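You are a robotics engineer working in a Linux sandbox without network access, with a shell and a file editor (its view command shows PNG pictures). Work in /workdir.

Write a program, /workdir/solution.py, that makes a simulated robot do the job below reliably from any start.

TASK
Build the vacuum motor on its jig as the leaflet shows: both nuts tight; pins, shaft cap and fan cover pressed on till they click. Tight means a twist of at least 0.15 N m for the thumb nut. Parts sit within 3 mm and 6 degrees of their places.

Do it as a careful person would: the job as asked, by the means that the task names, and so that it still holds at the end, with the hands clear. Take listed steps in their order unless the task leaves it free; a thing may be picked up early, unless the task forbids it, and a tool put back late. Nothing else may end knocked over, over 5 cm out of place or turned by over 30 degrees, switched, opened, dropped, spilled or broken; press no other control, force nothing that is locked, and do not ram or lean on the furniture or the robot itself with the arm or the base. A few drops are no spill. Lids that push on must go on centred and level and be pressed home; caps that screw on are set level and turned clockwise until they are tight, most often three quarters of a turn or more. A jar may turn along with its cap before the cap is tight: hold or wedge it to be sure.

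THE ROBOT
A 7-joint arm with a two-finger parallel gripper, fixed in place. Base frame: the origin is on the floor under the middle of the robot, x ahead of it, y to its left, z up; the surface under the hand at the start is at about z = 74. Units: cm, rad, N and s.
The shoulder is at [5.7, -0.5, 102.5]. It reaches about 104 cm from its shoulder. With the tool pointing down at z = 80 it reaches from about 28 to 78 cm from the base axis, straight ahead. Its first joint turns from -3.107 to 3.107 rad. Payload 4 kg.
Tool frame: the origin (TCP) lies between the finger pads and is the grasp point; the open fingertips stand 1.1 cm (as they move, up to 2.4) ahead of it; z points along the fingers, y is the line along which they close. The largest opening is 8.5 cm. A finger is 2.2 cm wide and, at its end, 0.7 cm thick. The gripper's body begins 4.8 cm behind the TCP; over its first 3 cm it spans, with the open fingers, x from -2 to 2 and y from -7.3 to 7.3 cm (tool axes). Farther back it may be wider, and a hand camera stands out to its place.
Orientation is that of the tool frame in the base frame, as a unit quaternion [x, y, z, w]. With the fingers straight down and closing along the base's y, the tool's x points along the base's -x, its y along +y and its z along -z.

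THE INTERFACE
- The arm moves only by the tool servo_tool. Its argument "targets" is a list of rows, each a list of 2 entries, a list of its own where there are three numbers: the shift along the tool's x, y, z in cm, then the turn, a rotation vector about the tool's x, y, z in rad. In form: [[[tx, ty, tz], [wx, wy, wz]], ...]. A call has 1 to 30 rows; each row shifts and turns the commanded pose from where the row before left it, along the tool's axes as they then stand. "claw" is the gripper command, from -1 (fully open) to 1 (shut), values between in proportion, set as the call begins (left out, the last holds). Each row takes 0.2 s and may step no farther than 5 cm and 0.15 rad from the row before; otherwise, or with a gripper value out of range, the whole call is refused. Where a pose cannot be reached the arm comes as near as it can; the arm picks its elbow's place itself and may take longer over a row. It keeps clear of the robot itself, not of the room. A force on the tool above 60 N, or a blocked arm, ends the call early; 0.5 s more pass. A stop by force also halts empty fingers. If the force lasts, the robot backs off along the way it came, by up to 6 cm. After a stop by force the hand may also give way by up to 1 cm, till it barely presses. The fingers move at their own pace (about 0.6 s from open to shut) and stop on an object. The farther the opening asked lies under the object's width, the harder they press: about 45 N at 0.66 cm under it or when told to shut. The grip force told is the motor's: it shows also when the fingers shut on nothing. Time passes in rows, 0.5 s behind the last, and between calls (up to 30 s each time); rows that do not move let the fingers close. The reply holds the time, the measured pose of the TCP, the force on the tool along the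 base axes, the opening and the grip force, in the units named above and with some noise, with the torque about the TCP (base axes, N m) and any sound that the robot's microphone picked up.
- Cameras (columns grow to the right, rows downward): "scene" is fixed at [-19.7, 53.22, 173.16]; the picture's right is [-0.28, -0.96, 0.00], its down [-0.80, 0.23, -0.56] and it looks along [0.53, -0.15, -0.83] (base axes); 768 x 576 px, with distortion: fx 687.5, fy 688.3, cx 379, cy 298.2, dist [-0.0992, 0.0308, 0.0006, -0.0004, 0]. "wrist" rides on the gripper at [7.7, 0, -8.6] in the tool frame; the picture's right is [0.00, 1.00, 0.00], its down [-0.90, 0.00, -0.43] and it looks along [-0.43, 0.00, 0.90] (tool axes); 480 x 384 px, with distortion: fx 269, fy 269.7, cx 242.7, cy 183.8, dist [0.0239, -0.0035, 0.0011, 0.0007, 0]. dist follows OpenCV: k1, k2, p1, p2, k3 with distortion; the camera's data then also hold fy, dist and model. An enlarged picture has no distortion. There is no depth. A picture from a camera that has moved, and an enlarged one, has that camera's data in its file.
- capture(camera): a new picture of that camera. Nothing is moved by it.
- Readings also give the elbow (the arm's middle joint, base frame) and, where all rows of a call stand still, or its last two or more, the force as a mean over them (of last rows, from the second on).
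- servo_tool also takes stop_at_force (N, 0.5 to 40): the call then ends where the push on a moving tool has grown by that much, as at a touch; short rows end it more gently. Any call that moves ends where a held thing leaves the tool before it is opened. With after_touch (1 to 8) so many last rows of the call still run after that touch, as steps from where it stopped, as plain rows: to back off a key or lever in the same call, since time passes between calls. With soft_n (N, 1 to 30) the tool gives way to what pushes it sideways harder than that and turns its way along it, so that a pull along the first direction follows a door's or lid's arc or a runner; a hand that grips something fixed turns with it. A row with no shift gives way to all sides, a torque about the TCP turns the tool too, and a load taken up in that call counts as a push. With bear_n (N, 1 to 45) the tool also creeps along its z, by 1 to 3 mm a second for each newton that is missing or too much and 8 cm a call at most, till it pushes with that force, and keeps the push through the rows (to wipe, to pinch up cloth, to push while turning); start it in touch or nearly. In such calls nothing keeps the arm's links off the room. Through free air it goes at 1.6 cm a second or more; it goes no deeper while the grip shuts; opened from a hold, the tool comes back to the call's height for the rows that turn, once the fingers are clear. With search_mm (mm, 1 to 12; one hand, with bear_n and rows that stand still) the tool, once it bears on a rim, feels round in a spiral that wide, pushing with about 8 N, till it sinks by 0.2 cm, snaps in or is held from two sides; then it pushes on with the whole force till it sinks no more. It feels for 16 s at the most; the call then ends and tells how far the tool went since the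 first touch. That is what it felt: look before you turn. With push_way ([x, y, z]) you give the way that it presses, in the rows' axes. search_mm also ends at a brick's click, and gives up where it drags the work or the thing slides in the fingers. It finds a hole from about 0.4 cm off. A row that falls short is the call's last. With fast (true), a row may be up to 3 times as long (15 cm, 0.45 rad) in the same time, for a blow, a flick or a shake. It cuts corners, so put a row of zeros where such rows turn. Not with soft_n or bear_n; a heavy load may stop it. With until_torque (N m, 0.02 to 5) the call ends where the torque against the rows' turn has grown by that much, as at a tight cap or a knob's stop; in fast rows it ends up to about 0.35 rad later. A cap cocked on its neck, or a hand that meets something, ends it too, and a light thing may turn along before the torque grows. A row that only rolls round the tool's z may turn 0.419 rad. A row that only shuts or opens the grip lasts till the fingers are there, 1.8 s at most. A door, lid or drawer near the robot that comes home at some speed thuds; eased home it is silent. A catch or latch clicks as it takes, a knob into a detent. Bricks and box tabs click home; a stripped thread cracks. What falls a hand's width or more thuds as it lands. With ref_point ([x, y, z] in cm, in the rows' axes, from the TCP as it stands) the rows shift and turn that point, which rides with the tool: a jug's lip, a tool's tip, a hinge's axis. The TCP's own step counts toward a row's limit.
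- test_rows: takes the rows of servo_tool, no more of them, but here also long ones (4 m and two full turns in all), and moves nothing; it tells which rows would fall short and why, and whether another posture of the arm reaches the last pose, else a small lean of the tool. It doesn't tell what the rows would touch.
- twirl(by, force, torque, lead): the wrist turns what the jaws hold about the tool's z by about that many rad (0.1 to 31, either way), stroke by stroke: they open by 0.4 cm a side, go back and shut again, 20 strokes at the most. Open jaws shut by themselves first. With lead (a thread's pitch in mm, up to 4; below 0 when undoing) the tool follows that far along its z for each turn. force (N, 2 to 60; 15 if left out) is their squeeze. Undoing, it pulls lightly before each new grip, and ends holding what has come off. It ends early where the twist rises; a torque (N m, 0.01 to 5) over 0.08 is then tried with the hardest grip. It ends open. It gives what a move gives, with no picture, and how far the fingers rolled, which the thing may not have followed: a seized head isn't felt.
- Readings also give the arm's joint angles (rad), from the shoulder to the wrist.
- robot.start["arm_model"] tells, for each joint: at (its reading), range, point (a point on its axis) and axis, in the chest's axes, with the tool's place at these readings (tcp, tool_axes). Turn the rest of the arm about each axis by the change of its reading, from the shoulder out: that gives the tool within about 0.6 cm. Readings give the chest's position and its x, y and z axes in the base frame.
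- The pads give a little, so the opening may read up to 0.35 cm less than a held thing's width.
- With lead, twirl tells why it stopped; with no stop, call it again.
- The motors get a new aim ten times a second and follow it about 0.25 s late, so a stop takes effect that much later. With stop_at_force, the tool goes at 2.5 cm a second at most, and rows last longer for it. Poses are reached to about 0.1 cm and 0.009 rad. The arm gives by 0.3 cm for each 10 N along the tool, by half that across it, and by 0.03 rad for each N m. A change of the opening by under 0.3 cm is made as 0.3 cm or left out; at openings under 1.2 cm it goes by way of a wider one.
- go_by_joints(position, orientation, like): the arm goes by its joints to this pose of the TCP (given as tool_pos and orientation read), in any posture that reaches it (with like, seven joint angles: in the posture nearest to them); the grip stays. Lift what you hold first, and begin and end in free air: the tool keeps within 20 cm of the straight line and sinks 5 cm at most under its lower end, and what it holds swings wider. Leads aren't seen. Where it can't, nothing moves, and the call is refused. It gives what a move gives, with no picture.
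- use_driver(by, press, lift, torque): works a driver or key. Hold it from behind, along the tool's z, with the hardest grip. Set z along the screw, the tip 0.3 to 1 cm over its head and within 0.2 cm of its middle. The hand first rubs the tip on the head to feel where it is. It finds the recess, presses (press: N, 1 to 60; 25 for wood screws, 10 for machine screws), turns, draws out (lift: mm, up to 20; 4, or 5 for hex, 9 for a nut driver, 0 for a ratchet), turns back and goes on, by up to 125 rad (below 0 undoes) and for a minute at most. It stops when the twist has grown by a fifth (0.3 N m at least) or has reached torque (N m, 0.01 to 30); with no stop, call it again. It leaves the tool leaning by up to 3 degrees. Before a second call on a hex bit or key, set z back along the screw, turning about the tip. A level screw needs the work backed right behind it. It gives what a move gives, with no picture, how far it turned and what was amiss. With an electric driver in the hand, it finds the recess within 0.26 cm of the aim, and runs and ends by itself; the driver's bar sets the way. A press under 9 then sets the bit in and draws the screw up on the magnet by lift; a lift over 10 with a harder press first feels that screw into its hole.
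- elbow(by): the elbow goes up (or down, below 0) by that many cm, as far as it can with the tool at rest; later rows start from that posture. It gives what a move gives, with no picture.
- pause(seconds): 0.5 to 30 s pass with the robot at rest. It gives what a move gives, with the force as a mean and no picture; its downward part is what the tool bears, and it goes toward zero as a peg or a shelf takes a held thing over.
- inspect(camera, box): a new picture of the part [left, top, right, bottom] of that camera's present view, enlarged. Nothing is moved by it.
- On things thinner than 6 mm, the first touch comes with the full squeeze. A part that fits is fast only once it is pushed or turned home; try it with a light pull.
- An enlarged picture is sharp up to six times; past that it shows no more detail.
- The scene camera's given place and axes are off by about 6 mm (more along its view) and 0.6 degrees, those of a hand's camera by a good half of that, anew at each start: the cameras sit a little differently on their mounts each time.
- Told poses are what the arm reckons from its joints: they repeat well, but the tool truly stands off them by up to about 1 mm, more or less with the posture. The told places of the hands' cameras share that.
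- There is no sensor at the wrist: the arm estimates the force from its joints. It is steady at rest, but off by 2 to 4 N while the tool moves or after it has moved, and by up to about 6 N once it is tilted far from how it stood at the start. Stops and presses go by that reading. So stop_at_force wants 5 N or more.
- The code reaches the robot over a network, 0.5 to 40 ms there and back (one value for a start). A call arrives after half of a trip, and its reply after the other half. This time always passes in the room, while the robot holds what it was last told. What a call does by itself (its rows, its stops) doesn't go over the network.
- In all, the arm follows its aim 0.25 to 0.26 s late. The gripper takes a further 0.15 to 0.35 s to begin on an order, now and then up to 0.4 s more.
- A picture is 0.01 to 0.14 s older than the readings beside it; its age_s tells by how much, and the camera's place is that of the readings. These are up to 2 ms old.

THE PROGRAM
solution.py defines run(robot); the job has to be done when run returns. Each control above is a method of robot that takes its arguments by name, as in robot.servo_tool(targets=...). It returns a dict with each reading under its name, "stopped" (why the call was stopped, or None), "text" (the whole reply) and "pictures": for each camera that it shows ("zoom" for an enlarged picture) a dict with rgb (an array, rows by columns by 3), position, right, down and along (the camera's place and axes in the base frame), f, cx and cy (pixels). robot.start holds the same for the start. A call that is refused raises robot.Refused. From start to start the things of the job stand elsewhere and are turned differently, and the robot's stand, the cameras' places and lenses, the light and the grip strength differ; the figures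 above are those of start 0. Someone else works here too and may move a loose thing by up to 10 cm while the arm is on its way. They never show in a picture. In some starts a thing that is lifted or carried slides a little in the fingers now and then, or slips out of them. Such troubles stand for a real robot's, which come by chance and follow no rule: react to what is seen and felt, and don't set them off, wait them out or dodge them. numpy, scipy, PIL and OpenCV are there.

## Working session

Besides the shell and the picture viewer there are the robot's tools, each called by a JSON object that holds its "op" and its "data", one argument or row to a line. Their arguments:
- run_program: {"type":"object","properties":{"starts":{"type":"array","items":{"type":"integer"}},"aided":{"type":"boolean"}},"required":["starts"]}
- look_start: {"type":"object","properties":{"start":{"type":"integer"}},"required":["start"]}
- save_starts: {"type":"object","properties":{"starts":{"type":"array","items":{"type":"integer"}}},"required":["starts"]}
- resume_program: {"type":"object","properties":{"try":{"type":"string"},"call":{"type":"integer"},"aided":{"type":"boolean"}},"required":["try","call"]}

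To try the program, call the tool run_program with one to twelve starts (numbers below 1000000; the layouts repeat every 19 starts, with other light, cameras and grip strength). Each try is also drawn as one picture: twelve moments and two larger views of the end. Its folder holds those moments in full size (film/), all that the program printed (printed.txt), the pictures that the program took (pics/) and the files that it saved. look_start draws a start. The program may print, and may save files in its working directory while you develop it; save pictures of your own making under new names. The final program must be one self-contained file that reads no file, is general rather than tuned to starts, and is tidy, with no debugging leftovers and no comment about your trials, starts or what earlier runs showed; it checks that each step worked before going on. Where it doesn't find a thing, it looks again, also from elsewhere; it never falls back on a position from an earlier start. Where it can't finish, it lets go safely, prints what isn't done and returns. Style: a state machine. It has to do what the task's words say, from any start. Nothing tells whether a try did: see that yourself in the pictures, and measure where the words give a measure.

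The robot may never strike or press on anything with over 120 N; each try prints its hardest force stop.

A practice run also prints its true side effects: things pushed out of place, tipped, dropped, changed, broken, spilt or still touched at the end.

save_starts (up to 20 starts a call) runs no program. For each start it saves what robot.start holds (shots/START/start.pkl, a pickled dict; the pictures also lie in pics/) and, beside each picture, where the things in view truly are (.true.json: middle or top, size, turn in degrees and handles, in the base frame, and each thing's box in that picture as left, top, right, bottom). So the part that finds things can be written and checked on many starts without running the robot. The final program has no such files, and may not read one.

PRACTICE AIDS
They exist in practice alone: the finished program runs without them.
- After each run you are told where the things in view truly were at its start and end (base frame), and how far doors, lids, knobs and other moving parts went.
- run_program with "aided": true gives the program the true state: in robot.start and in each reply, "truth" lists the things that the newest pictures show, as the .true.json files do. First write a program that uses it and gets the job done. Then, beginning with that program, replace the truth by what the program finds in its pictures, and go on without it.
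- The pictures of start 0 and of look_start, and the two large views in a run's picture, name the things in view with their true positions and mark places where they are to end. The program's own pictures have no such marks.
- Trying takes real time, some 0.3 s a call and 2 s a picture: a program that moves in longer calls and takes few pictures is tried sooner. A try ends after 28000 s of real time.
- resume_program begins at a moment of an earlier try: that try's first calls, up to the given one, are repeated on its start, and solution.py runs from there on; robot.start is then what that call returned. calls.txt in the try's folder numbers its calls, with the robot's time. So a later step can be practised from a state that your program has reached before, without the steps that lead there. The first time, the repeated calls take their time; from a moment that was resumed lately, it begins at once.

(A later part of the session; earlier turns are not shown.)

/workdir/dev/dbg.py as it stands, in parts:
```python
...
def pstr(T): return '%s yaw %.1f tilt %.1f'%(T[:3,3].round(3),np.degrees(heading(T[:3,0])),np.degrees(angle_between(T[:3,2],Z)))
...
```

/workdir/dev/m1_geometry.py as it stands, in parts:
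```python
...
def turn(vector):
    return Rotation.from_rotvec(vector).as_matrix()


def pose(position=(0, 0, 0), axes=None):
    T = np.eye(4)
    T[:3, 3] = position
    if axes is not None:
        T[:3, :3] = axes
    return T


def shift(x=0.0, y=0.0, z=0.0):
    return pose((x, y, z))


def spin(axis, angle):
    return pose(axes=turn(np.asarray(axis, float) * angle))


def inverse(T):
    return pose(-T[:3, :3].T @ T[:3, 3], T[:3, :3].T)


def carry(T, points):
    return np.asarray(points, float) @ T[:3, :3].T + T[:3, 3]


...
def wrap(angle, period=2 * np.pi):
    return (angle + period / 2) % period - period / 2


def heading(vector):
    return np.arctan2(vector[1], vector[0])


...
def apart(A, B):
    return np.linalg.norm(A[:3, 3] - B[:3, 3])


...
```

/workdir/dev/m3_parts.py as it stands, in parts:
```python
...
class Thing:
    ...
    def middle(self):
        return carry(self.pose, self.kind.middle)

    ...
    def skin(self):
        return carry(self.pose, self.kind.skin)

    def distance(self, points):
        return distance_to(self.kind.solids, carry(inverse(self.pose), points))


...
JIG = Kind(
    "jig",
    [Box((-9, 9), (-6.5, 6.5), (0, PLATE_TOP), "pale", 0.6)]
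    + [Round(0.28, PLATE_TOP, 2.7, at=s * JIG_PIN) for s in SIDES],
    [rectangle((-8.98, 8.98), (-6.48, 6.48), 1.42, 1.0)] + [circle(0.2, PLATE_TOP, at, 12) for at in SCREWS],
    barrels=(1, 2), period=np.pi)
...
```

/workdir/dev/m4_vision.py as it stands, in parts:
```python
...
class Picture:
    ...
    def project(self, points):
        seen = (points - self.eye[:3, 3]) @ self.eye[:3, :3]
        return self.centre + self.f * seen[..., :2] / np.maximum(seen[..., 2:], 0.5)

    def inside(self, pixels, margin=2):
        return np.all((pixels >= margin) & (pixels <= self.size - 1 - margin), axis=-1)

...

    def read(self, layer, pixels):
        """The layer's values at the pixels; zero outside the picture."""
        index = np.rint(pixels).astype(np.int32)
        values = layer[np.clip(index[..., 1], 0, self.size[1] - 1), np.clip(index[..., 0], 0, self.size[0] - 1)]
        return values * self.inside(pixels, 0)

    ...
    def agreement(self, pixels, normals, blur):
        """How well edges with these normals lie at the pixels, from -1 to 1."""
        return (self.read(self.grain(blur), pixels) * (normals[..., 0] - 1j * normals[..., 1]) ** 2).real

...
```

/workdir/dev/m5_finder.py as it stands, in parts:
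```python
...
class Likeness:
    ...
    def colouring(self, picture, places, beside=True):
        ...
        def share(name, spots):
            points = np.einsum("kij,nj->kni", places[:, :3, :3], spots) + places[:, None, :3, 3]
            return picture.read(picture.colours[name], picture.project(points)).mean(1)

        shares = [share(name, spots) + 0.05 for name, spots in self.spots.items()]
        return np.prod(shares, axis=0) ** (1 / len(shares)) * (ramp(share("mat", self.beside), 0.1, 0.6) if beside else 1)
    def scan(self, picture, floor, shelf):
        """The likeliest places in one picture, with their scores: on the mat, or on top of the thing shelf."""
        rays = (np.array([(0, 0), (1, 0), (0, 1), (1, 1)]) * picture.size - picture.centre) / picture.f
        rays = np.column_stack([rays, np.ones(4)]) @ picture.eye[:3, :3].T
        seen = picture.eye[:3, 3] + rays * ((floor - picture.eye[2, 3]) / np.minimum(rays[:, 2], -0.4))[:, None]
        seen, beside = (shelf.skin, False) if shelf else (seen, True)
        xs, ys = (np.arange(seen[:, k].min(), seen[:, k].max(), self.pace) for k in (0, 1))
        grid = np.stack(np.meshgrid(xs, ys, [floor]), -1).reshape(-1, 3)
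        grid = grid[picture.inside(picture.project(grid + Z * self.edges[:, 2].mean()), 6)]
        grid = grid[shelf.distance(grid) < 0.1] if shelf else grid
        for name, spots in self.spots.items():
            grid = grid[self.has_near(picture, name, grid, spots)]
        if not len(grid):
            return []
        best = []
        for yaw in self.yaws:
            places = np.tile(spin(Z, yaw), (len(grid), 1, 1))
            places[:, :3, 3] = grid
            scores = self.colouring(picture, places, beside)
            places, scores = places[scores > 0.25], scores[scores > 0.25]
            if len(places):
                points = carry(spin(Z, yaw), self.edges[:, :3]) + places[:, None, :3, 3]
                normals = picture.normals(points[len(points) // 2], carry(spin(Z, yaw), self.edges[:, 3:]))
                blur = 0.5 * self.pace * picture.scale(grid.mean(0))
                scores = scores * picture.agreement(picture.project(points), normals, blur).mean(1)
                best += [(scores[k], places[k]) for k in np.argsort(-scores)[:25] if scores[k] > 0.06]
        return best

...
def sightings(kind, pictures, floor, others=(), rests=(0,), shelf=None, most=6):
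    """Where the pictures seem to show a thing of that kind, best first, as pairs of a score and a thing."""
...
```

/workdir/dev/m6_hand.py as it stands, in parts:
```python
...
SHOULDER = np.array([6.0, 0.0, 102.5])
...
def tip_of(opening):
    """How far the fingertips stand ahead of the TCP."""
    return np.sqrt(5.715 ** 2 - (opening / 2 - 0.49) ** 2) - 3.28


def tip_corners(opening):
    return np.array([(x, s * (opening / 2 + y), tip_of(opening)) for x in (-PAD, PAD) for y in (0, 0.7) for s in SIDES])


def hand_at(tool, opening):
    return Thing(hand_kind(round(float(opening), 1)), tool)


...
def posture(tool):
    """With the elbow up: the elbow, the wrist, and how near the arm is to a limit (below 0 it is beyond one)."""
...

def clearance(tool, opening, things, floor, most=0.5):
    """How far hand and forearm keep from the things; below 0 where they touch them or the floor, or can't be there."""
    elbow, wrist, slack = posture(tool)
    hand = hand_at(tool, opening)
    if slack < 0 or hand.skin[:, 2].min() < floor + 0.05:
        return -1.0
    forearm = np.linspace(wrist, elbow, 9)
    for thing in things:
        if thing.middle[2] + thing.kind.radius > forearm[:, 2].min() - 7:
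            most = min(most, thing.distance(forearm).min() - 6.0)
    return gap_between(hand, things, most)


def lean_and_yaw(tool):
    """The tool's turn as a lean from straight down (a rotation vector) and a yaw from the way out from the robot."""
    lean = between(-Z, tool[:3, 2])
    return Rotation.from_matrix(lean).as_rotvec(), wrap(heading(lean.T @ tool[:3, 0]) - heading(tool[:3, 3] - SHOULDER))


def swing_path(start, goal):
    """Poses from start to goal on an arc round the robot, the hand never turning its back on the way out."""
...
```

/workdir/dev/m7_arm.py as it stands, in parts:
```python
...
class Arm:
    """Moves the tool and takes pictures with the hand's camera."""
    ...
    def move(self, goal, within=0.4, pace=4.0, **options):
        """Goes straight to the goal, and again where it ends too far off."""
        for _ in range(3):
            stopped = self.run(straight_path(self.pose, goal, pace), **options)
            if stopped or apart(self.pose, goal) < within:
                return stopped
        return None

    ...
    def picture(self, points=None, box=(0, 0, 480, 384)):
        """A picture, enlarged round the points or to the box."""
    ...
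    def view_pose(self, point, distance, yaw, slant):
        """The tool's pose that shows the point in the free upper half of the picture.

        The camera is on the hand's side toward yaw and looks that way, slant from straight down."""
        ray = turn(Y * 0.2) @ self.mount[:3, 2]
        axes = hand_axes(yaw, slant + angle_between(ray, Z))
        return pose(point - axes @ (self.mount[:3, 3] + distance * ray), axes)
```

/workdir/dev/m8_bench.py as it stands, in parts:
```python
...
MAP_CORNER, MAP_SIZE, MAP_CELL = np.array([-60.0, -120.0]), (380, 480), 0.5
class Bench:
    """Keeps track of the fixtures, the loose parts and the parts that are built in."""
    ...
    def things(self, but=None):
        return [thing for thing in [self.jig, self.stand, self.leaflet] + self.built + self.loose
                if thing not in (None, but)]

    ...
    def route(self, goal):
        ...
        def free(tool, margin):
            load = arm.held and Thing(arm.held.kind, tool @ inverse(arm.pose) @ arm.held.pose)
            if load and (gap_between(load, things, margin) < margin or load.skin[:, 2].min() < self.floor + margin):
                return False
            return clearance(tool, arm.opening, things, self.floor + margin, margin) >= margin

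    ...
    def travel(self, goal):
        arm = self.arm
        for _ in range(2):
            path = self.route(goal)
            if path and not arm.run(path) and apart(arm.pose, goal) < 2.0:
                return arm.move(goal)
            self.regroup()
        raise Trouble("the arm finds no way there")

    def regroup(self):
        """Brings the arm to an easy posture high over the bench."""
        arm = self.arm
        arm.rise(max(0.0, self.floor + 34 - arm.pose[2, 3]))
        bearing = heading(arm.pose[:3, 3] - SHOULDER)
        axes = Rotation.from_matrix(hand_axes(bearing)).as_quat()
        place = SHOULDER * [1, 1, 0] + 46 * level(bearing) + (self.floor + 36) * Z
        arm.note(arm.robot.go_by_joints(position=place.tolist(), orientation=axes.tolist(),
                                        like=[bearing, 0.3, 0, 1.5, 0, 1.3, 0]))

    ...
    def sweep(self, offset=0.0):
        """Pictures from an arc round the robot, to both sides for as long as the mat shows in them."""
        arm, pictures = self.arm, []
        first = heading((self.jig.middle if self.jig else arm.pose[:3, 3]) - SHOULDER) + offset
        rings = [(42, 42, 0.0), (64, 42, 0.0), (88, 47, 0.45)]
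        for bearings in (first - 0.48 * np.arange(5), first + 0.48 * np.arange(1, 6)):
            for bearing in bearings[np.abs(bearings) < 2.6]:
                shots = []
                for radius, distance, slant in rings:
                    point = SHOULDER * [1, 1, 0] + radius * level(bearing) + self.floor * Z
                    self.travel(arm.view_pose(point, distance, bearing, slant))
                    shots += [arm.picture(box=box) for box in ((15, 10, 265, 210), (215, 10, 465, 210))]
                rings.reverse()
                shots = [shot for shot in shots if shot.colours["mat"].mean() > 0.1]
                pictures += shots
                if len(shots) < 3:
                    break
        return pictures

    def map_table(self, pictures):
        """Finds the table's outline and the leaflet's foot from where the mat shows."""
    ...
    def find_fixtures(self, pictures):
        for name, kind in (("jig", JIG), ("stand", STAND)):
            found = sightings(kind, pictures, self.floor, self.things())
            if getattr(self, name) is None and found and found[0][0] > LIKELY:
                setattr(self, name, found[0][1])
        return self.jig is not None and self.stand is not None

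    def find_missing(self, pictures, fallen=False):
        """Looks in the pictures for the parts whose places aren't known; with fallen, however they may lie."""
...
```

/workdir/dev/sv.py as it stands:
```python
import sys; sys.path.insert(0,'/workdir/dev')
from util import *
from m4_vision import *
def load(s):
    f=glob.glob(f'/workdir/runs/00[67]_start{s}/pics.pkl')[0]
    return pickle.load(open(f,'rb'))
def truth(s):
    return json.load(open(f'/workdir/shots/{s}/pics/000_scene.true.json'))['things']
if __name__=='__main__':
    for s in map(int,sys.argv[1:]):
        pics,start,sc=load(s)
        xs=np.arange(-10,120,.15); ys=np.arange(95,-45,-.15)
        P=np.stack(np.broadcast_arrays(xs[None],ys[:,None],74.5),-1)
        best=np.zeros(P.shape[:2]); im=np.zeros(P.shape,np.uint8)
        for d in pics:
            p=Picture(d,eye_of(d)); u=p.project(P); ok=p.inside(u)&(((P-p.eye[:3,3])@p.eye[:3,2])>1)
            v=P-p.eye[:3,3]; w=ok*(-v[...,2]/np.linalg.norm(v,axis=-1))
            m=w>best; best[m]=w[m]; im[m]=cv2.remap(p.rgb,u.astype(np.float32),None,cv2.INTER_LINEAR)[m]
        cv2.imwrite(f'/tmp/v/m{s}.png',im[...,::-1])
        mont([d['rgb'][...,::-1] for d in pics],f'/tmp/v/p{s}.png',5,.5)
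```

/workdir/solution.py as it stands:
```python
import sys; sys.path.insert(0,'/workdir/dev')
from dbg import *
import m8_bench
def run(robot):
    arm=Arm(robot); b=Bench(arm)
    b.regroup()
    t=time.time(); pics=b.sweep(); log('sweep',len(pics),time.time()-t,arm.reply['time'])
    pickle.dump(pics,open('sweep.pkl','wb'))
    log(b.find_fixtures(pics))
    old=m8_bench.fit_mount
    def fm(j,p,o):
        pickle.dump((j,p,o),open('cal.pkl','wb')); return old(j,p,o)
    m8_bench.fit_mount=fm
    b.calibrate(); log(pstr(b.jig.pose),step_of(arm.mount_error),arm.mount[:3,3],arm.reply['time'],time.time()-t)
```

View /tmp/v/a.png

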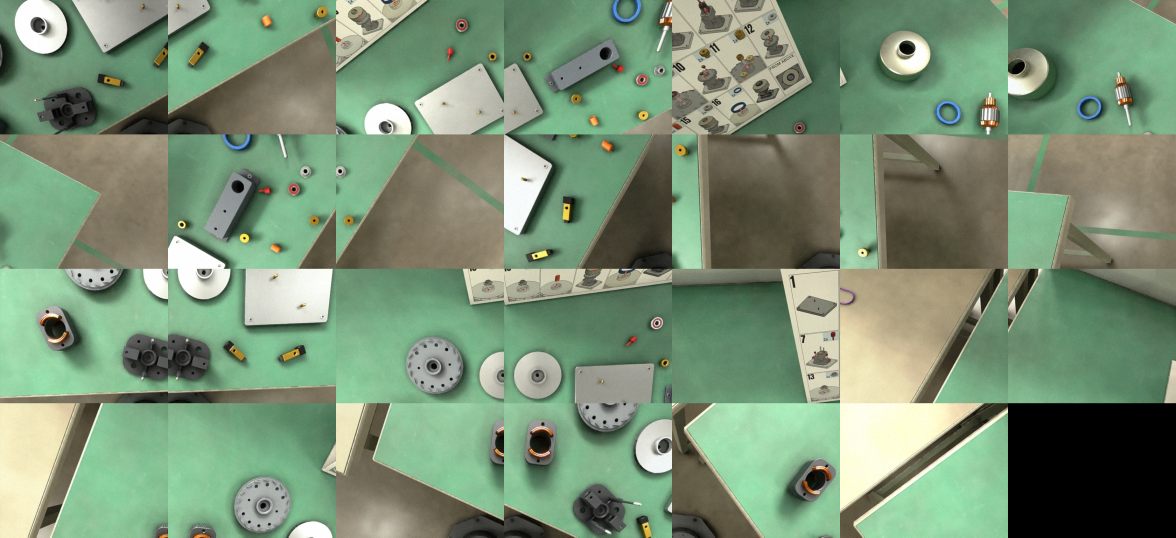

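```bash
cd /workdir/dev; python3 - <<'E'
s=open('m4_vision.py').read()
s=s.replace('''    def read(self, layer, pixels):
        """The layer's values at the pixels; zero outside the picture."""''','''    def read(self, layer, pixels, outside=0.0):
        """The layer's values at the pixels."""''').replace("return values * self.inside(pixels, 0)","return np.where(self.inside(pixels, 0), values, outside)")
s=s.replace('''        return np.all((pixels >= margin) & (pixels <= self.size - 1 - margin), axis=-1)''','''        near = np.abs(pixels - (self.size - 1) / 2) <= (self.size - 1) / 2 - margin
        return near[..., 0] & near[..., 1]''')
open('m4_vision.py','w').write(s)
s=open('m5_finder.py').read()
s=s.replace("picture.project(points)).mean(1)\n\n        shares","picture.project(points), 0.6).mean(1)\n\n        shares")
s=s.replace('''                scores = scores * picture.agreement(picture.project(points), normals, blur).mean(1)
''','''                pixels = picture.project(points)
                shown = np.maximum(picture.inside(pixels).mean(1), 0.4)
                scores = scores * picture.agreement(pixels, normals, blur).mean(1) / shown ** 0.6
''')
open('m5_finder.py','w').write(s)
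s=open('m8_bench.py').read()
s=s.replace("return arm.move(goal)\n","return apart(arm.pose, goal) > 0.5 and arm.move(goal)\n").replace("np.abs(bearings) < 2.6","np.abs(bearings) < 1.8")
s=s.replace("bearing = heading(arm.pose[:3, 3] - SHOULDER)\n        axes","bearing = np.clip(heading(arm.pose[:3, 3] - SHOULDER), -1.2, 1.2)\n        axes")
open('m8_bench.py','w').write(s)
E
python3 - <<'E'
from dbg import *
P=pickle.load(open('/workdir/runs/008_start16/sweep.pkl','rb'))
t=time.time()
print([(round(s,2),t.middle) for s,t in sightings(JIG,P,74.)],time.time()-t)
E
sed -i 's/arm=Arm(robot)/arm=Arm(Spy(robot))/' ../solution.py
```

```text
[(np.float32(0.6), array([60.32 , 20.521, 75.347])), (np.float32(0.28), array([67.692, 55.55 , 75.351])), (np.float32(0.18), array([73.62 , 59.31 , 75.351])), (np.float32(0.17), array([81.732, 70.873, 75.349])), (np.float32(0.17), array([75.71 , 90.697, 75.35 ])), (np.float32(0.07), array([73.551, 50.114, 75.352]))] 5.1200950145721436
```

{"op": "run_program", "data": {
  "starts": [0,16,3,10],
  "aided": true
}}

```text
start 0: the program ran to its end; ended at 91 s after 68 calls; force stops 0; side effects: none; picture: runs/009_start0/film.png
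truly, at the start (base frame, cm): end frame middle [25.2, 42.9, 79.8], turned -14.0 degrees; wound stator middle [13.8, 56.0, 76.3], turned -139.0 degrees; wound rotor middle [55.9, 0.4, 76.0], turned -8.0 degrees; fan bracket middle [23.2, 70.0, 75.5], turned -80.0 degrees; shaft spacer middle [35.6, 48.5, 74.5], turned -54.0 degrees; fan impeller middle [40.8, 56.9, 75.0], turned -44.0 degrees; flanged collar middle [48.6, 22.7, 74.5], turned -15.0 degrees; inlet seal middle [54.6, 43.1, 74.5], turned 122.0 degrees; motor bearing middle [35.4, 21.6, 74.4], turned 52.0 degrees; brush holder middle [29.1, 31.4, 74.7], turned 56.0 degrees; motor bearing middle [67.5, -3.2, 74.4], turned 170.0 degrees; brush holder middle [48.9, 46.7, 74.7], turned -140.0 degrees; shaft cap middle [62.3, 38.0, 74.7], turned 169.0 degrees; fan cover middle [80.7, 10.7, 76.7], turned -14.0 degrees; lock pin middle [67.4, 5.3, 74.6], turned -108.0 degrees; lock pin middle [54.7, 48.3, 74.6], turned 79.0 degrees
truly, at the end (base frame, cm): end frame middle [25.2, 42.9, 79.8], turned -14.0 degrees; wound stator middle [13.8, 56.0, 76.3], turned -139.0 degrees; wound rotor middle [55.9, 0.4, 76.0], turned -8.0 degrees; fan bracket middle [23.2, 70.0, 75.5], turned -80.0 degrees; shaft spacer middle [35.6, 48.5, 74.5], turned -54.0 degrees; fan impeller middle [40.8, 56.9, 75.0], turned -44.0 degrees; flanged collar middle [48.6, 22.7, 74.5], turned -15.0 degrees; inlet seal middle [54.6, 43.1, 74.5], turned 122.0 degrees; motor bearing middle [35.4, 21.6, 74.4], turned 52.0 degrees; brush holder middle [29.1, 31.4, 74.7], turned 56.0 degrees; motor bearing middle [67.5, -3.2, 74.4], turned 170.0 degrees; brush holder middle [48.9, 46.7, 74.7], turned -140.0 degrees; shaft cap middle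 [62.3, 38.0, 74.7], turned 169.0 degrees; fan cover middle [80.7, 10.7, 76.7], turned -14.0 degrees; lock pin middle [67.4, 5.3, 74.6], turned -108.0 degrees; lock pin middle [54.7, 48.3, 74.6], turned 79.0 degrees

start 16: the program crashed; ended at 74 s after 69 calls; force stops 0; side effects: none; picture: runs/009_start16/film.png
truly, at the start (base frame, cm): end frame middle [35.2, 27.8, 79.8], turned 118.0 degrees; wound stator middle [26.5, 46.1, 76.3], turned -27.0 degrees; wound rotor middle [88.5, -9.5, 76.0], turned 92.0 degrees; fan bracket middle [42.6, 49.8, 75.5], turned -131.0 degrees; shaft spacer middle [73.3, 17.0, 74.5], turned 99.0 degrees; fan impeller middle [51.4, 36.8, 75.0], turned 45.0 degrees; flanged collar middle [78.4, -13.0, 74.5], turned -48.0 degrees; inlet seal middle [88.4, -0.7, 74.5], turned 67.0 degrees; motor bearing middle [75.4, -9.7, 74.4], turned -104.0 degrees; brush holder middle [52.6, 10.1, 74.7], turned -23.0 degrees; motor bearing middle [77.8, 25.2, 74.4], turned -97.0 degrees; brush holder middle [44.2, 19.9, 74.7], turned 93.0 degrees; shaft cap middle [63.3, -2.3, 74.7], turned 45.0 degrees; fan cover middle [100.1, 13.0, 76.7], turned 179.0 degrees; lock pin middle [76.5, -3.2, 74.6], turned 79.0 degrees; lock pin middle [71.1, 26.4, 74.6], turned 178.0 degrees
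truly, at the end (base frame, cm): end frame middle [35.2, 27.8, 79.8], turned 118.0 degrees; wound stator middle [26.5, 46.1, 76.3], turned -27.0 degrees; wound rotor middle [88.5, -9.5, 76.0], turned 92.0 degrees; fan bracket middle [42.6, 49.8, 75.5], turned -131.0 degrees; shaft spacer middle [73.3, 17.0, 74.5], turned 99.0 degrees; fan impeller middle [51.4, 36.8, 75.0], turned 45.0 degrees; flanged collar middle [78.4, -13.0, 74.5], turned -48.0 degrees; inlet seal middle [88.4, -0.7, 74.5], turned 67.0 degrees; motor bearing middle [75.4, -9.7, 74.4], turned -104.0 degrees; brush holder middle [52.6, 10.1, 74.7], turned -23.0 degrees; motor bearing middle [77.8, 25.2, 74.4], turned -97.0 degrees; brush holder middle [44.2, 19.9, 74.7], turned 93.0 degrees; shaft cap middle [63.3, -2.3, 74.7], turned 45.0 degrees; fan cover middle [100.1, 13.0, 76.7], turned 179.0 degrees; lock pin middle [76.5, -3.2, 74.6], turned 79.0 degrees; lock pin middle [71.1, 26.4, 74.6], turned 178.0 degrees
Traceback (most recent call last):
  File "solution.py", line 14, in run
    b.calibrate(); log(pstr(b.jig.pose),step_of(arm.mount_error),arm.mount[:3,3],arm.reply['time'],time.time()-t)
    ~~~~~~~~~~~^^
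  File "/workdir/dev/m8_bench.py", line 163, in calibrate
    self.view(jig.middle, 29, swing, slant)
    ~~~~~~~~~^^^^^^^^^^^^^^^^^^^^^^^^^^^^^^
  File "/workdir/dev/m8_bench.py", line 79, in view
    return self.travel(tool)
           ~~~~~~~~~~~^^^^^^
  File "/workdir/dev/m8_bench.py", line 59, in travel
    raise Trouble("the arm finds no way there")
m1_geometry.Trouble: the arm finds no way there

start 3: the program crashed; ended at 66 s after 60 calls; force stops 0; side effects: none; picture: runs/009_start3/film.png
truly, at the start (base frame, cm): end frame middle [41.1, 36.7, 79.8], turned 160.0 degrees; wound stator middle [30.8, 46.4, 76.3], turned -60.0 degrees; wound rotor middle [75.8, 37.0, 76.0], turned 43.0 degrees; fan bracket middle [38.5, 61.1, 75.5], turned 77.0 degrees; shaft spacer middle [66.1, 20.6, 74.5], turned 78.0 degrees; fan impeller middle [54.4, 49.4, 75.0], turned 136.0 degrees; flanged collar middle [68.4, 5.0, 74.5], turned -15.0 degrees; inlet seal middle [68.6, 41.4, 74.5], turned 4.0 degrees; motor bearing middle [59.1, 23.6, 74.4], turned -151.0 degrees; brush holder middle [47.4, 25.9, 74.7], turned -58.0 degrees; motor bearing middle [86.3, 20.1, 74.4], turned 60.0 degrees; brush holder middle [54.9, 19.5, 74.7], turned -50.0 degrees; shaft cap middle [72.3, 8.4, 74.7], turned -54.0 degrees; fan cover middle [101.8, 21.8, 76.7], turned 7.0 degrees; lock pin middle [59.2, 38.0, 76.0], turned -162.0 degrees; lock pin middle [79.8, 27.0, 74.6], turned 43.0 degrees
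truly, at the end (base frame, cm): end frame middle [41.1, 36.7, 79.8], turned 160.0 degrees; wound stator middle [30.8, 46.4, 76.3], turned -60.0 degrees; wound rotor middle [75.8, 37.0, 76.0], turned 43.0 degrees; fan bracket middle [38.5, 61.1, 75.5], turned 77.0 degrees; shaft spacer middle [66.1, 20.6, 74.5], turned 78.0 degrees; fan impeller middle [54.4, 49.4, 75.0], turned 136.0 degrees; flanged collar middle [68.4, 5.0, 74.5], turned -15.0 degrees; inlet seal middle [68.6, 41.4, 74.5], turned 4.0 degrees; motor bearing middle [59.1, 23.6, 74.4], turned -151.0 degrees; brush holder middle [47.4, 25.9, 74.7], turned -58.0 degrees; motor bearing middle [86.3, 20.1, 74.4], turned 60.0 degrees; brush holder middle [54.9, 19.5, 74.7], turned -50.0 degrees; shaft cap middle [72.3, 8.4, 74.7], turned -54.0 degrees; fan cover middle [101.8, 21.8, 76.7], turned 7.0 degrees; lock pin middle [59.2, 38.0, 76.0], turned -162.0 degrees; lock pin middle [79.8, 27.0, 74.6], turned 43.0 degrees
Traceback (most recent call last):
  File "solution.py", line 14, in run
    b.calibrate(); log(pstr(b.jig.pose),step_of(arm.mount_error),arm.mount[:3,3],arm.reply['time'],time.time()-t)
    ~~~~~~~~~~~^^
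  File "/workdir/dev/m8_bench.py", line 163, in calibrate
    self.view(jig.middle, 29, swing, slant)
    ~~~~~~~~~^^^^^^^^^^^^^^^^^^^^^^^^^^^^^^
  File "/workdir/dev/m8_bench.py", line 79, in view
    return self.travel(tool)
           ~~~~~~~~~~~^^^^^^
  File "/workdir/dev/m8_bench.py", line 59, in travel
    raise Trouble("the arm finds no way there")
m1_geometry.Trouble: the arm finds no way there

start 10: the program ran to its end; ended at 94 s after 78 calls; force stops 0; side effects: none; picture: runs/009_start10/film.png
truly, at the start (base frame, cm): end frame middle [57.3, 39.7, 79.8], turned 94.0 degrees; wound stator middle [60.1, 59.0, 76.3], turned 24.0 degrees; wound rotor middle [51.4, -20.6, 76.0], turned 23.0 degrees; fan bracket middle [78.1, 51.6, 75.5], turned -76.0 degrees; shaft spacer middle [47.6, 24.6, 74.5], turned -169.0 degrees; fan impeller middle [74.9, 34.6, 75.0], turned -49.0 degrees; flanged collar middle [72.6, -1.9, 74.5], turned -142.0 degrees; inlet seal middle [81.8, -6.6, 74.5], turned 12.0 degrees; motor bearing middle [70.2, -13.7, 74.4], turned 158.0 degrees; brush holder middle [75.5, 6.1, 74.7], turned -10.0 degrees; motor bearing middle [52.2, 25.6, 74.4], turned -162.0 degrees; brush holder middle [55.8, -1.4, 74.7], turned -59.0 degrees; shaft cap middle [59.1, 24.1, 74.7], turned -65.0 degrees; fan cover middle [72.9, -27.3, 76.7], turned 137.0 degrees; lock pin middle [68.7, 18.4, 76.0], turned -124.0 degrees; lock pin middle [83.0, 24.0, 74.6], turned -152.0 degrees
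truly, at the end (base frame, cm): end frame middle [57.3, 39.7, 79.8], turned 94.0 degrees; wound stator middle [60.1, 59.0, 76.3], turned 24.0 degrees; wound rotor middle [51.4, -20.6, 76.0], turned 23.0 degrees; fan bracket middle [78.1, 51.6, 75.5], turned -76.0 degrees; shaft spacer middle [47.6, 24.6, 74.5], turned -169.0 degrees; fan impeller middle [74.9, 34.6, 75.0], turned -49.0 degrees; flanged collar middle [72.6, -1.9, 74.5], turned -142.0 degrees; inlet seal middle [81.8, -6.6, 74.5], turned 12.0 degrees; motor bearing middle [70.2, -13.7, 74.4], turned 158.0 degrees; brush holder middle [75.5, 6.1, 74.7], turned -10.0 degrees; motor bearing middle [52.2, 25.6, 74.4], turned -162.0 degrees; brush holder middle [55.8, -1.4, 74.7], turned -59.0 degrees; shaft cap middle [59.1, 24.1, 74.7], turned -65.0 degrees; fan cover middle [72.9, -27.3, 76.7], turned 137.0 degrees; lock pin middle [68.7, 18.4, 76.0], turned -124.0 degrees; lock pin middle [83.0, 24.0, 74.6], turned -152.0 degrees
```

```bash
cd /workdir; grep -v '^#' runs/009*/log.txt; tail -22 runs/009_start0/log.txt
```

```text
runs/009_start0/log.txt:sweep 27 31.286034107208252 49.7
runs/009_start0/log.txt:True
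runs/009_start0/log.txt:[46.393 35.035 73.937] yaw 134.9 tilt 0.1 [ 0.239  0.262  0.014 -0.001  0.003 -0.003] [ 7.72  -0.002 -8.609] 91.2 71.87013864517212
runs/009_start10/log.txt:sweep 26 37.8962562084198 54.6
runs/009_start10/log.txt:True
runs/009_start10/log.txt:[67.516 16.898 73.935] yaw 89.7 tilt 0.1 [ 0.126  0.34   0.192 -0.004  0.002  0.   ] [ 7.661 -0.01  -8.632] 94.3 77.98547101020813
runs/009_start16/log.txt:sweep 27 36.30136442184448 53.8
runs/009_start16/log.txt:True
runs/009_start3/log.txt:sweep 24 28.637184619903564 47.5
runs/009_start3/log.txt:True
#18 servo 8  t 21.3 [41.13, -10.03, 105.71] F [-0.4, 0.7, -0.7] o 8.52 q   
#21 servo 7  t 23.5 [32.59, -25.23, 105.8] F [0.6, 0.2, -0.9] o 8.52 q   
#24 servo 7  t 25.5 [48.61, -40.26, 105.69] F [0.5, -1.2, -2.1] o 8.52 q   
#27 servo 6  t 27.3 [54.83, -46.09, 104.81] F [1.1, 0.1, -0.8] o 8.52 q   
#30 servo 26  t 33.2 [58.32, 42.51, 104.8] F [-0.7, 1.0, -1.2] o 8.52 q   
#33 servo 6  t 35.0 [51.38, 37.02, 105.76] F [1.1, 0.9, -1.2] o 8.52 q   
#36 servo 8  t 37.2 [34.25, 23.17, 105.79] F [-0.1, 1.3, -1.3] o 8.52 q   
#39 servo 7  t 39.3 [20.46, 33.72, 105.78] F [1.2, 0.6, -1.3] o 8.52 q   
#42 servo 7  t 41.3 [29.18, 53.8, 105.59] F [-0.3, 1.9, -1.2] o 8.52 q   
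#45 servo 6  t 43.1 [32.45, 61.66, 104.84] F [-1.5, 1.5, -1.6] o 8.52 q   
#48 servo 10  t 45.8 [0.99, 66.99, 104.88] F [0.2, 1.5, -0.9] o 8.52 q   
#51 servo 6  t 47.6 [1.69, 58.4, 105.77] F [1.2, 0.9, -0.6] o 8.52 q   
#54 servo 7  t 49.7 [3.22, 36.5, 105.87] F [0.3, 2.2, 0.0] o 8.52 q   
sweep 27 31.286034107208252 49.7
True
#57 servo 30  t 70.0 [43.48, 41.65, 93.48] F [0.4, -0.7, -1.2] o 8.52 q   
#59 servo 15  t 73.5 [32.19, 39.36, 88.6] F [-1.2, 0.5, -1.0] o 8.52 q   
#61 servo 17  t 77.7 [43.5, 33.05, 94.43] F [-0.1, 0.8, -1.5] o 8.52 q   
#63 servo 10  t 82.6 [34.42, 31.35, 90.64] F [-0.5, 0.9, -1.1] o 8.52 q   
#65 servo 22  t 87.6 [48.1, 20.96, 88.57] F [0.8, 1.2, -1.8] o 8.52 q   
#67 servo 15  t 91.2 [52.29, 31.74, 93.38] F [0.5, 0.1, -0.9] o 8.52 q   
[46.393 35.035 73.937] yaw 134.9 tilt 0.1 [ 0.239  0.262  0.014 -0.001  0.003 -0.003] [ 7.72  -0.002 -8.609] 91.2 71.87013864517212
```

```bash
cd /workdir; tail -6 runs/009_start16/log.txt; tail -4 runs/009_start3/log.txt; cd dev; cat > fake.py <<'E'
from dbg import *
class FakeRobot:
    Refused=RuntimeError
    def __init__(s,n=0): s.start=pickle.load(open(f'/workdir/shots/{n}/start.pkl','rb'))
E
python3 - <<'E'
from fake import *
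arm=Arm(FakeRobot(16)); b=Bench(arm)
J=np.array([60.32,20.5,75.3]); be=heading(J-SHOULDER)
V=[arm.view_pose(J,29,be+a,s) for a,s in ((-1.9, 0.1), (-1.0, 0.55), (0.0, -0.1), (0.0, 0.6), (1.0, 0.55), (1.9, 0.1))]
for v in V: print(pstr(v),posture(v)[2],lean_and_yaw(v))
for u,v in zip(V,V[1:]):
    print(np.round([posture(p)[2] for p in swing_path(u,v)],2))
E
```

```text
sweep 27 36.30136442184448 53.8
True
#66 servo 2  t 68.7 [-2.7, 66.51, 107.98] F [1.2, -2.5, -1.5] o 8.53 q   
#67 go_by 0 {'position': [22.67, 42.87, 110.0]} t 72.0 [22.64, 42.88, 110.0] F [0.4, -1.8, -1.4] o 8.53 q   
#68 servo 2  t 73.0 [22.63, 42.89, 109.99] F [0.5, -1.8, -1.4] o 8.53 q   {'mean force': [0.49, -1.79, -1.39]}
#69 go_by 0 {'position': [22.67, 42.87, 110.0]} t 73.8 [22.63, 42.89, 109.99] F [0.5, -1.8, -1.4] o 8.53 q   
#57 servo 2  t 62.5 [7.03, 36.62, 108.0] F [-3.1, -0.4, -0.6] o 8.52 q   
#58 go_by 0 {'position': [22.67, 42.87, 110.0]} t 64.6 [22.65, 42.89, 109.96] F [-3.3, 0.0, -1.3] o 8.52 q   
#59 servo 2  t 65.5 [22.63, 42.87, 110.05] F [-3.1, 0.0, -1.3] o 8.52 q   {'mean force': [-3.07, 0.01, -1.3]}
#60 go_by 0 {'position': [22.67, 42.87, 110.0]} t 66.3 [22.63, 42.87, 110.04] F [-3.1, 0.0, -1.3] o 8.52 q   
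[60.129 27.7   93.71 ] yaw -88.2 tilt 160.2 0.246592077224415 (array([-0.345, -0.011,  0.   ]), np.float64(-2.01212165672851))
[48.71  29.175 88.745] yaw -36.6 tilt 134.5 0.4113748711757208 (array([-0.474, -0.638,  0.   ]), np.float64(-1.2384185687719085))
[57.125 19.334 94.774] yaw 20.7 tilt 171.7 0.907108524706442 (array([ 0.051, -0.135,  0.   ]), np.float64(-0.0006808247746232787))
[46.136 15.187 88.003] yaw 20.7 tilt 131.6 -0.8325900978330459 (array([ 0.298, -0.79 ,  0.   ]), np.float64(-0.0008671716178865196))
[57.263  6.333 88.745] yaw 78.0 tilt 134.5 0.4098569792861193 (array([ 0.777, -0.166,  0.   ]), np.float64(1.2379484230476683))
[64.876 14.922 93.71 ] yaw 129.5 tilt 160.2 0.24880785098701663 (array([0.266, 0.219, 0.   ]), np.float64(2.012645057269605))
[0.34 0.42 0.49 0.56 0.57 0.56 0.55 0.53 0.5  0.48 0.44 0.41]
[0.56 0.71 0.87 0.94 0.96 0.97 0.98 0.99 0.99 0.98 0.97 0.96 0.93 0.91]
[ 1.16  1.41  0.87  0.29 -0.28 -0.83]
[-0.68 -0.51 -0.34 -0.16  0.02  0.2   0.39  0.4   0.46  0.5   0.51  0.51  0.5   0.47  0.44  0.41]
[0.44 0.47 0.5  0.53 0.55 0.56 0.57 0.56 0.5  0.42 0.34 0.25]
```

```bash
cd /workdir/dev; python3 - <<'E'
s=open('m6_hand.py').read()
s=s.replace('''def clearance(tool, opening, things, floor, most=0.5):''','''def clearance(tool, opening, things, floor, most=0.5, passing=False):''')
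s=s.replace('''or can't be there."""
    elbow, wrist, slack = posture(tool)
    hand = hand_at(tool, opening)
    if slack < 0 or hand.skin''','''or can't be there.

    In passing, the arm may come nearer to its limits, for it can swing its elbow out."""
    elbow, wrist, slack = posture(tool)
    hand = hand_at(tool, opening)
    if (np.linalg.norm(wrist - SHOULDER) < 26.5 if passing else slack < 0) or hand.skin''')
open('m6_hand.py','w').write(s)
s=open('m8_bench.py').read()
s=s.replace("self.floor + margin, margin) >= margin","self.floor + margin, margin, passing=True) >= margin")
s=s.replace("((-1.9, 0.1), (-1.0, 0.55), (0.0, -0.1), (0.0, 0.6), (1.0, 0.55), (1.9, 0.1))","((1.7, 0.0), (1.0, 0.5), (0.0, 0.35), (0.0, -0.3), (-1.0, 0.5), (-1.7, 0.0))")
open('m8_bench.py','w').write(s)
E
cat > tf.py <<'E'
from fake import *
import glob
from sv import truth
def report(b,s):
    tr=truth(s); out=[]
    for th in b.loose:
        tt=[np.array(x['centre']) for x in tr if x['name']==NAMES.get(th.kind)]
        d=min([np.linalg.norm(th.middle-c) for c in tt]+[99])
        if d>.7: out.append('%s%s'%(th.kind.name,th.middle.round(1)))
    print(s,'odd',out,'missing',[k.name for k in b.missing],'leaf',b.leaflet and carry(inverse(b.jig.pose),b.leaflet.pose[:3,3]).round(1),b.leaflet and np.degrees(heading(b.leaflet.pose[:3,0])).round())
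if __name__=='__main__':
  for s in map(int,sys.argv[1:]):
    P=pickle.load(open(sorted(glob.glob(f'/workdir/runs/*_start{s}/sweep.pkl'))[-1],'rb'))
    b=Bench(Arm(FakeRobot(s))); t=time.time()
    b.find_fixtures(P); b.find_missing(P); b.map_table(P); print(time.time()-t); report(b,s)
E
python3 tf.py 0 3 10 16
```

```text
32.342453718185425
0 odd ['thumb nut[50.7 11.4 74.8]', 'thumb nut[45.4 14.5 74.8]'] missing [] leaf [ -4.4 -22.2   0. ] -51.0
37.78451108932495
3 odd ['thumb nut[68.6 15.  74.8]', 'thumb nut[62.1 17.9 74.8]'] missing [] leaf [ 10.3 -22.6   0. ] -45.0
33.85673666000366
10 odd ['bearing[52.6 26.1 74.4]', 'thumb nut[ 78.2 -13.5  74.8]', 'thumb nut[56.4  6.6 74.8]', 'lock pin[83.7 24.3 74.6]'] missing [] leaf [ -1.  -21.4  -0. ] -90.0
39.19963598251343
16 odd ['impeller[51.  36.2 75. ]', 'fan cover[99.3 13.4 76.7]', 'thumb nut[ 67.4 -12.4  74.8]', 'shaft cap[67.   3.7 74.7]', 'lock pin[75.8 -2.6 74.6]'] missing ['rotor', 'thumb nut'] leaf [  2.9 -23.1   0. ] -41.0
```

```bash
cd /workdir/dev; cat > m9_plan.py <<'E'
from m8_bench import *


# ---------------------------------------------------------------- how each part can be held

class Grip:
    """A way to hold a part. The pads close along y of frame and touch the patch that xs and zs span in it.

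    lowest: how far down the upright part the fingertips may reach where it is built in; None for a grip that only
    serves to move it. squeeze: how far under its width the jaws are asked to go; None to shut them.
    """

    def __init__(self, width, xs, zs, lowest=None, frame=UPRIGHT, squeeze=None):
        self.width, self.lowest, self.frame, self.squeeze = width, lowest, frame, squeeze
        self.patch = np.array([(x, 0, z) for x in np.unique(np.linspace(*xs, 5)) for z in np.linspace(*zs, 7)])


ENDWISE, CROSSWISE = spin(X, np.pi / 2), spin(Z, np.pi / 2)
GRIPS = {
    FRAME: [Grip(2.08, (3.3, 5.4), (1.8, 4.1), 1.0)],
    BEARING: [Grip(2.47, (0, 0), (0.05, 0.75), 0.35)],
    STATOR: [Grip(5.8, (-1.5, 1.5), (1.3, 3.7), 1.0, CROSSWISE), Grip(5.8, (0, 0), (3.85, 4.55))],
    ROTOR: [Grip(0.8, (0, 0), (11.8, 13.7), 11.0), Grip(3.96, (0, 0), (4.7, 7.4), 3.7)],
    HOLDER: [Grip(2.0, (1.7, 2.3), (0.1, 1.3), 0.0), Grip(5.8, (-0.5, 0.5), (0.3, 1.1), None, shift(-0.5) @ CROSSWISE)],
    PIN: [Grip(1.18, (0, 0), (1.6, 2.55), 0.85), Grip(2.6, (0, 0), (-0.1, 0.1), None, shift(z=1.3) @ ENDWISE)],
    BRACKET: [Grip(3.54, (0, 0), (2.2, 2.9), 2.25)],
    NUT: [Grip(2.14, (0, 0), (0.9, 1.6), 1.1)],
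    SPACER: [Grip(1.7, (0, 0), (0.1, 0.9), 0.2)],
    IMPELLER: [Grip(3.56, (0, 0), (1.2, 2.05), 1.2)],
    COLLAR: [Grip(1.48, (0, 0), (0.3, 0.85), 0.45)],
    CAP: [Grip(1.4, (0, 0), (0.8, 1.8), 0.3), Grip(2.0, (-0.4, 0.4), (-0.4, 0.4), None, shift(z=1.0) @ ENDWISE)],
    COVER: [Grip(4.34, (0, 0), (4.5, 5.4), 4.45)],
    SEAL: [Grip(5.78, (0, 0), (0.1, 0.9), 0.35, squeeze=0.25)],
}


class Grasp:
    """A grip with the tool's pose on the part."""

    def __init__(self, grip, tool, cost):
        self.grip, self.tool, self.cost = grip, tool, cost
        self.opening = min(grip.width + 1.0, WIDEST)
        self.let_go = max(grip.width + 0.5, 1.3)


def turns_of(kind, count=24):
    """The turns about its own axis that leave a thing looking the same."""
    return [spin(Z, a) for a in np.arange(0, 2 * np.pi - 0.01, kind.period or 2 * np.pi / count)]


def seat_pads(grip, frame, axes, limits):
    """Where the TCP goes so that the pads bear best on the patch, and how well they do (0 to 1).

    Each limit is a direction and the least level along it that the fingertips may reach."""
    patch, tip = carry(frame, grip.patch), tip_of(grip.width)
    middle = patch.mean(0)
    flat = (patch - middle) @ axes
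    x, depth = (grid.ravel() for grid in np.meshgrid(np.arange(-1.5, 1.51, 0.05), np.arange(-0.4, 2.0, 0.05)))
    offsets = np.column_stack([x, np.zeros_like(x), tip - depth])
    corners = np.vstack([tip_corners(grip.width), tip_corners(min(grip.width + 1.0, WIDEST))])
    allowed = np.ones(len(x), bool)
    for way, least in limits:
        allowed &= middle @ way + (corners @ axes.T @ way).min() - offsets @ axes.T @ way >= least
    if not allowed.any():
        return None, 0.0
    x, depth = x[allowed], depth[allowed]
    within = np.minimum(PAD - np.abs(x[:, None] + flat[:, 0]), depth[:, None] - flat[:, 2])
    bite = np.sqrt(np.clip(within / 0.6, 0, 1)).mean(1)
    best = np.argmax(bite - 0.02 * np.abs(x) - 0.01 * depth)
    return middle - axes @ offsets[allowed][best], bite[best]


def awkwardness(tool):
    tilt = np.arccos(np.clip(-tool[2, 2], -1, 1))
    yaw = wrap(heading(np.cross(Z, tool[:3, 1])) - heading(tool[:3, 3] - SHOULDER))
    return tilt ** 2 + 0.08 * yaw ** 2 if tilt < 1.25 else np.inf


def grasps_of(thing, grips, fitting):
    """All the ways to take the thing where it lies; with fitting, those that also let it be built in."""
    floor, axis = thing.skin[:, 2].min(), thing.pose[:3, 2]
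    for grip in grips:
        limits = [(Z, floor + 0.15)] + ([(axis, thing.pose[:3, 3] @ axis + grip.lowest)] if fitting else [])
        for own_turn in turns_of(thing.kind):
            frame = thing.pose @ own_turn @ grip.frame
            slope = abs(frame[2, 1])
            for roll in (0.0,) if fitting or not thing.kind.period else (0.0, -0.25, 0.25):
                for pitch in np.radians(np.arange(0, 360, 15)) if slope < 0.55 else ():
                    for flip in (0.0, np.pi) if thing.kind.period else (0.0,):
                        axes = frame[:3, :3] @ turn(Y * pitch) @ turn(Z * flip) @ turn(X * roll)
                        if -axes[2, 2] > 0.33:
                            place, bite = seat_pads(grip, frame, axes, limits)
                            if bite > 0.12:
                                cost = 0.8 * (1 - bite) + 3 * abs(roll) + 1.5 * slope + 0.5 * (grip.lowest is None)
                                yield Grasp(grip, inverse(thing.pose) @ pose(place, axes), cost)


def plan_move(bench, thing, goals, grips, fitting=True, way=Z, run=4.0):
    """The best grasp for taking the thing to one of the goals, and that goal; None where there is none.

    goals are pairs of a pose and its cost. The thing comes to its goal from run away, on the side given by way
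    (in the goal's axes if fitting)."""
    others, known = bench.things(but=thing), {}

    def crowding(tool, opening, grasp, steps, things):
        """A cost for coming near things at that pose and on the way to it."""
        key = (grasp.grip, opening, len(things), *np.round(tool[:3].ravel(), 1) + 0.0)
        if key not in known:
            gap = clearance(tool, grasp.grip.width, others, bench.floor, 0.4)
            for step in steps:
                if gap > 0.06:
                    gap = min(gap, clearance(pose(step) @ tool, opening, things, bench.floor, 0.4))
            known[key] = 3 * (0.4 - gap) if gap > 0.06 else np.inf
        return known[key]

    choices = []
    for grasp in grasps_of(thing, grips, fitting):
        first = grasp.cost + awkwardness(thing.pose @ grasp.tool)
        if np.isfinite(first) and posture(thing.pose @ grasp.tool)[2] >= 0:
            choices += [(first + cost + awkwardness(goal @ grasp.tool), grasp, goal) for goal, cost in goals]
    best, least = None, np.inf
    for cost, grasp, goal in sorted(choices, key=lambda choice: choice[0]):
        if cost >= least:
            break
        cost += crowding(thing.pose @ grasp.tool, grasp.opening, grasp, [0 * Z, 1.5 * Z, 4 * Z], others + [thing])
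        if cost < least:
            back = goal[:3, :3] @ way if fitting else Z
            cost += crowding(goal @ grasp.tool, grasp.let_go, grasp, [0 * Z, back * run / 2, back * run, 4 * Z], others)
        if cost < least:
            best, least = (grasp, goal), cost
    return best


def free_spots(bench, thing, count=6):
    """Places on the mat, handy to the arm and with room round them, other than where the thing lies."""
    cells = bench.cells[::3, ::3].reshape(-1, 3)
    reach = np.linalg.norm((cells - SHOULDER)[:, :2], axis=1)
    size = np.linalg.norm((thing.skin - thing.middle)[:, :2], axis=1).max()
    edge = ndimage.distance_transform_edt(bench.table)[::3, ::3].ravel() * MAP_CELL - size
    usable = (reach > 40) & (reach < 70) & (edge > 3) & (np.linalg.norm(cells - thing.middle, axis=1) > 5)
    cells, reach, room = cells[usable], reach[usable], edge[usable]
    for other in bench.things(but=thing):
        room = np.minimum(room, np.min([other.distance(cells + Z * z) for z in (0.5, 1.7, 5.0)], axis=0) - size)
    costs = (0.25 * np.maximum(6 - room, 0) + ((reach - 54) / 16) ** 2
             + np.linalg.norm(cells - thing.middle, axis=1) / 100)
    spots = []
    for k in np.argsort(costs):
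        if room[k] > 1.2 and all(np.linalg.norm(cells[k] - spot) > 6 for spot, _ in spots):
            spots.append((cells[k], costs[k]))
        if len(spots) == count:
            break
    return spots
E
cat > tp.py <<'E'
from tf import *
from m9_plan import *
if __name__=='__main__':
    s=int(sys.argv[1])
    try: b=pickle.load(open(f'/tmp/bench{s}.pkl','rb'))
    except Exception:
        P=pickle.load(open(sorted(glob.glob(f'/workdir/runs/*_start{s}/sweep.pkl'))[-1],'rb'))
        b=Bench(Arm(FakeRobot(s))); b.find_fixtures(P); b.find_missing(P); b.map_table(P); pickle.dump(b,open(f'/tmp/bench{s}.pkl','wb'))
    base=b.jig.pose@shift(z=1.5)
    for kind,loc,rel,way,run in [(FRAME,shift(),0,Z,3),(BEARING,shift(z=.8),.5,Z,4),(STATOR,shift(z=4.4),0,Z,7),(ROTOR,shift(z=.55),0,Z,9),(HOLDER,shift(4.7,0,2.35),0,X,5),(HOLDER,spin(Z,np.pi)@shift(4.7,0,2.35),0,X,5),(PIN,shift(4.7,0,2.66),.8,Z,3),(PIN,shift(-4.7,0,2.66),.8,Z,3),(BRACKET,shift(z=8.2),0,Z,7),(BEARING,shift(z=10.5),.5,Z,5),(NUT,shift(0,3.5,10.29),0,Z,3),(NUT,shift(0,-3.5,10.29),0,Z,3),(SPACER,shift(z=11.3),0,Z,4),(IMPELLER,shift(z=12.3),0,Z,4),(COLLAR,shift(z=12.55),1.5,Z,2),(CAP,shift(z=13.42),0.8,Z,3),(COVER,shift(z=9.8),0,Z,6),(SEAL,shift(z=14.05),0,Z,3)]:
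        th=[x for x in b.loose if x.kind is kind][0]; t=time.time()
        goals=[(base@loc@pose(way*rel)@tn,0) for tn in turns_of(kind)]
        if kind is ROTOR: goals=[(b.stand.pose@shift(*SOCKET,0.3)@tn,0) for tn in turns_of(kind)]
        r=plan_move(b,th,goals,[g for g in GRIPS[kind] if g.lowest is not None][-1:],True,way,run)
        if r:
            g,goal=r; a=th.pose@g.tool; c=goal@g.tool
            print('%-12s %.1fs'%(kind.name,time.time()-t),'cost %.2f'%g.cost,'tilts %.0f %.0f'%(np.degrees(np.arccos(-a[2,2])),np.degrees(np.arccos(-c[2,2]))),'camz %.1f %.1f'%(a[2,0],c[2,0]),'yaws %.1f %.1f'%(lean_and_yaw(a)[1],lean_and_yaw(c)[1]),'origin in tool',inverse(g.tool)[:3,3].round(2),'gap %.2f %.2f'%(clearance(a,g.opening,b.things(),74,1),clearance(c,g.let_go,b.things(th),74,1)))
        else:
            print(kind.name,'NONE',time.time()-t,th.middle); t=time.time()
            goals=[(pose(p)@spin(Z,a)@kind.rests[0],c) for p,c in free_spots(b,th) for a in np.arange(12)*np.pi/6]
            r=plan_move(b,th,goals,GRIPS[kind],False); print('   fetch',r and (pstr(th.pose@r[0].tool),pstr(r[1])),time.time()-t)
        b.loose.remove(th); th.pose=base@loc; b.built.append(th)
E
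python3 tp.py 0
```

```text
end frame    0.1s cost 0.23 tilts 0 0 camz -0.0 -0.0 yaws -1.3 -1.4 origin in tool [-4.35  0.    3.61] gap 0.51 0.63
bearing      1.7s cost 0.62 tilts 45 45 camz -0.7 -0.7 yaws -0.9 -1.5 origin in tool [1.33 0.   2.67] gap 0.52 0.15
stator       0.1s cost 0.40 tilts 0 0 camz 0.0 -0.0 yaws 0.8 0.1 origin in tool [-0.   0.   2.9] gap 0.50 1.00
rotor        0.2s cost 0.14 tilts 45 45 camz -0.7 0.7 yaws -1.7 -0.0 origin in tool [-4.28  0.    5.42] gap 0.32 1.00
brush holder 0.1s cost 0.23 tilts 0 0 camz -0.0 0.0 yaws 0.0 1.5 origin in tool [-2.   -0.    2.61] gap 0.50 0.23
brush holder NONE 0.014343500137329102 [48.646 47.098 74.692]
   fetch None 0.19037485122680664
lock pin     0.4s cost 0.63 tilts 30 60 camz -0.5 0.9 yaws 1.1 -0.8 origin in tool [-1.55 -0.    3.47] gap 0.51 0.22
lock pin NONE 0.031818389892578125 [54.443 48.636 74.601]
   fetch ('[54.252 47.648 76.801] yaw 79.0 tilt 165.0', '[21.648 53.622 74.59 ] yaw -120.0 tilt 90.0') 0.37673020362854004
fan bracket NONE 0.20534539222717285 [23.107 70.463 75.471]
   fetch None 0.27904319763183594
bearing      2.4s cost 0.53 tilts 0 0 camz 0.0 -0.0 yaws 0.0 0.1 origin in tool [-0.    0.    2.74] gap 0.51 0.25
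thumb nut    0.2s cost 0.44 tilts 0 0 camz -0.0 -0.0 yaws 0.0 0.1 origin in tool [-0.   -0.    3.51] gap 0.49 1.00
thumb nut    0.2s cost 0.50 tilts nan 0 camz 0.0 -0.0 yaws -0.1 0.1 origin in tool [0.   0.   3.56] gap 0.49 1.00
spacer       2.6s cost 0.31 tilts 0 0 camz -0.0 -0.0 yaws 0.0 0.1 origin in tool [ 0.   -0.    2.62] gap 0.50 0.22
impeller     0.3s cost 0.24 tilts 0 0 camz 0.0 -0.0 yaws 0.0 0.1 origin in tool [ 0.   -0.    3.51] gap 0.37 1.00
collar       1.3s cost 0.51 tilts 0 0 camz -0.0 -0.0 yaws -1.3 0.1 origin in tool [ 0.  -0.   2.9] gap 0.19 0.13
shaft cap NONE 0.025610685348510742 [62.365 38.568 74.706]
   fetch ('[62.659 38.509 76.637] yaw -11.4 tilt 180.0', '[22.    51.634 74.7  ] yaw 60.0 tilt 90.0') 0.3786170482635498
fan cover    0.4s cost 0.28 tilts 15 15 camz 0.3 0.3 yaws 0.1 -0.5 origin in tool [-1.78  0.    6.61] gap 0.48 0.63
inlet seal   0.3s cost 0.53 tilts 15 15 camz -0.3 -0.3 yaws -0.5 0.1 origin in tool [0.88 0.   2.34] gap 0.51 0.81/workdir/dev/tp.py:17: RuntimeWarning: invalid value encountered in arccos
  print('%-12s %.1fs'%(kind.name,time.time()-t),'cost %.2f'%g.cost,'tilts %.0f %.0f'%(np.degrees(np.arccos(-a[2,2])),np.degrees(np.arccos(-c[2,2]))),'camz %.1f %.1f'%(a[2,0],c[2,0]),'yaws %.1f %.1f'%(lean_and_yaw(a)[1],lean_and_yaw(c)[1]),'origin in tool',inverse(g.tool)[:3,3].round(2),'gap %.2f %.2f'%(clearance(a,g.opening,b.things(),74,1),clearance(c,g.let_go,b.things(th),74,1)))
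```

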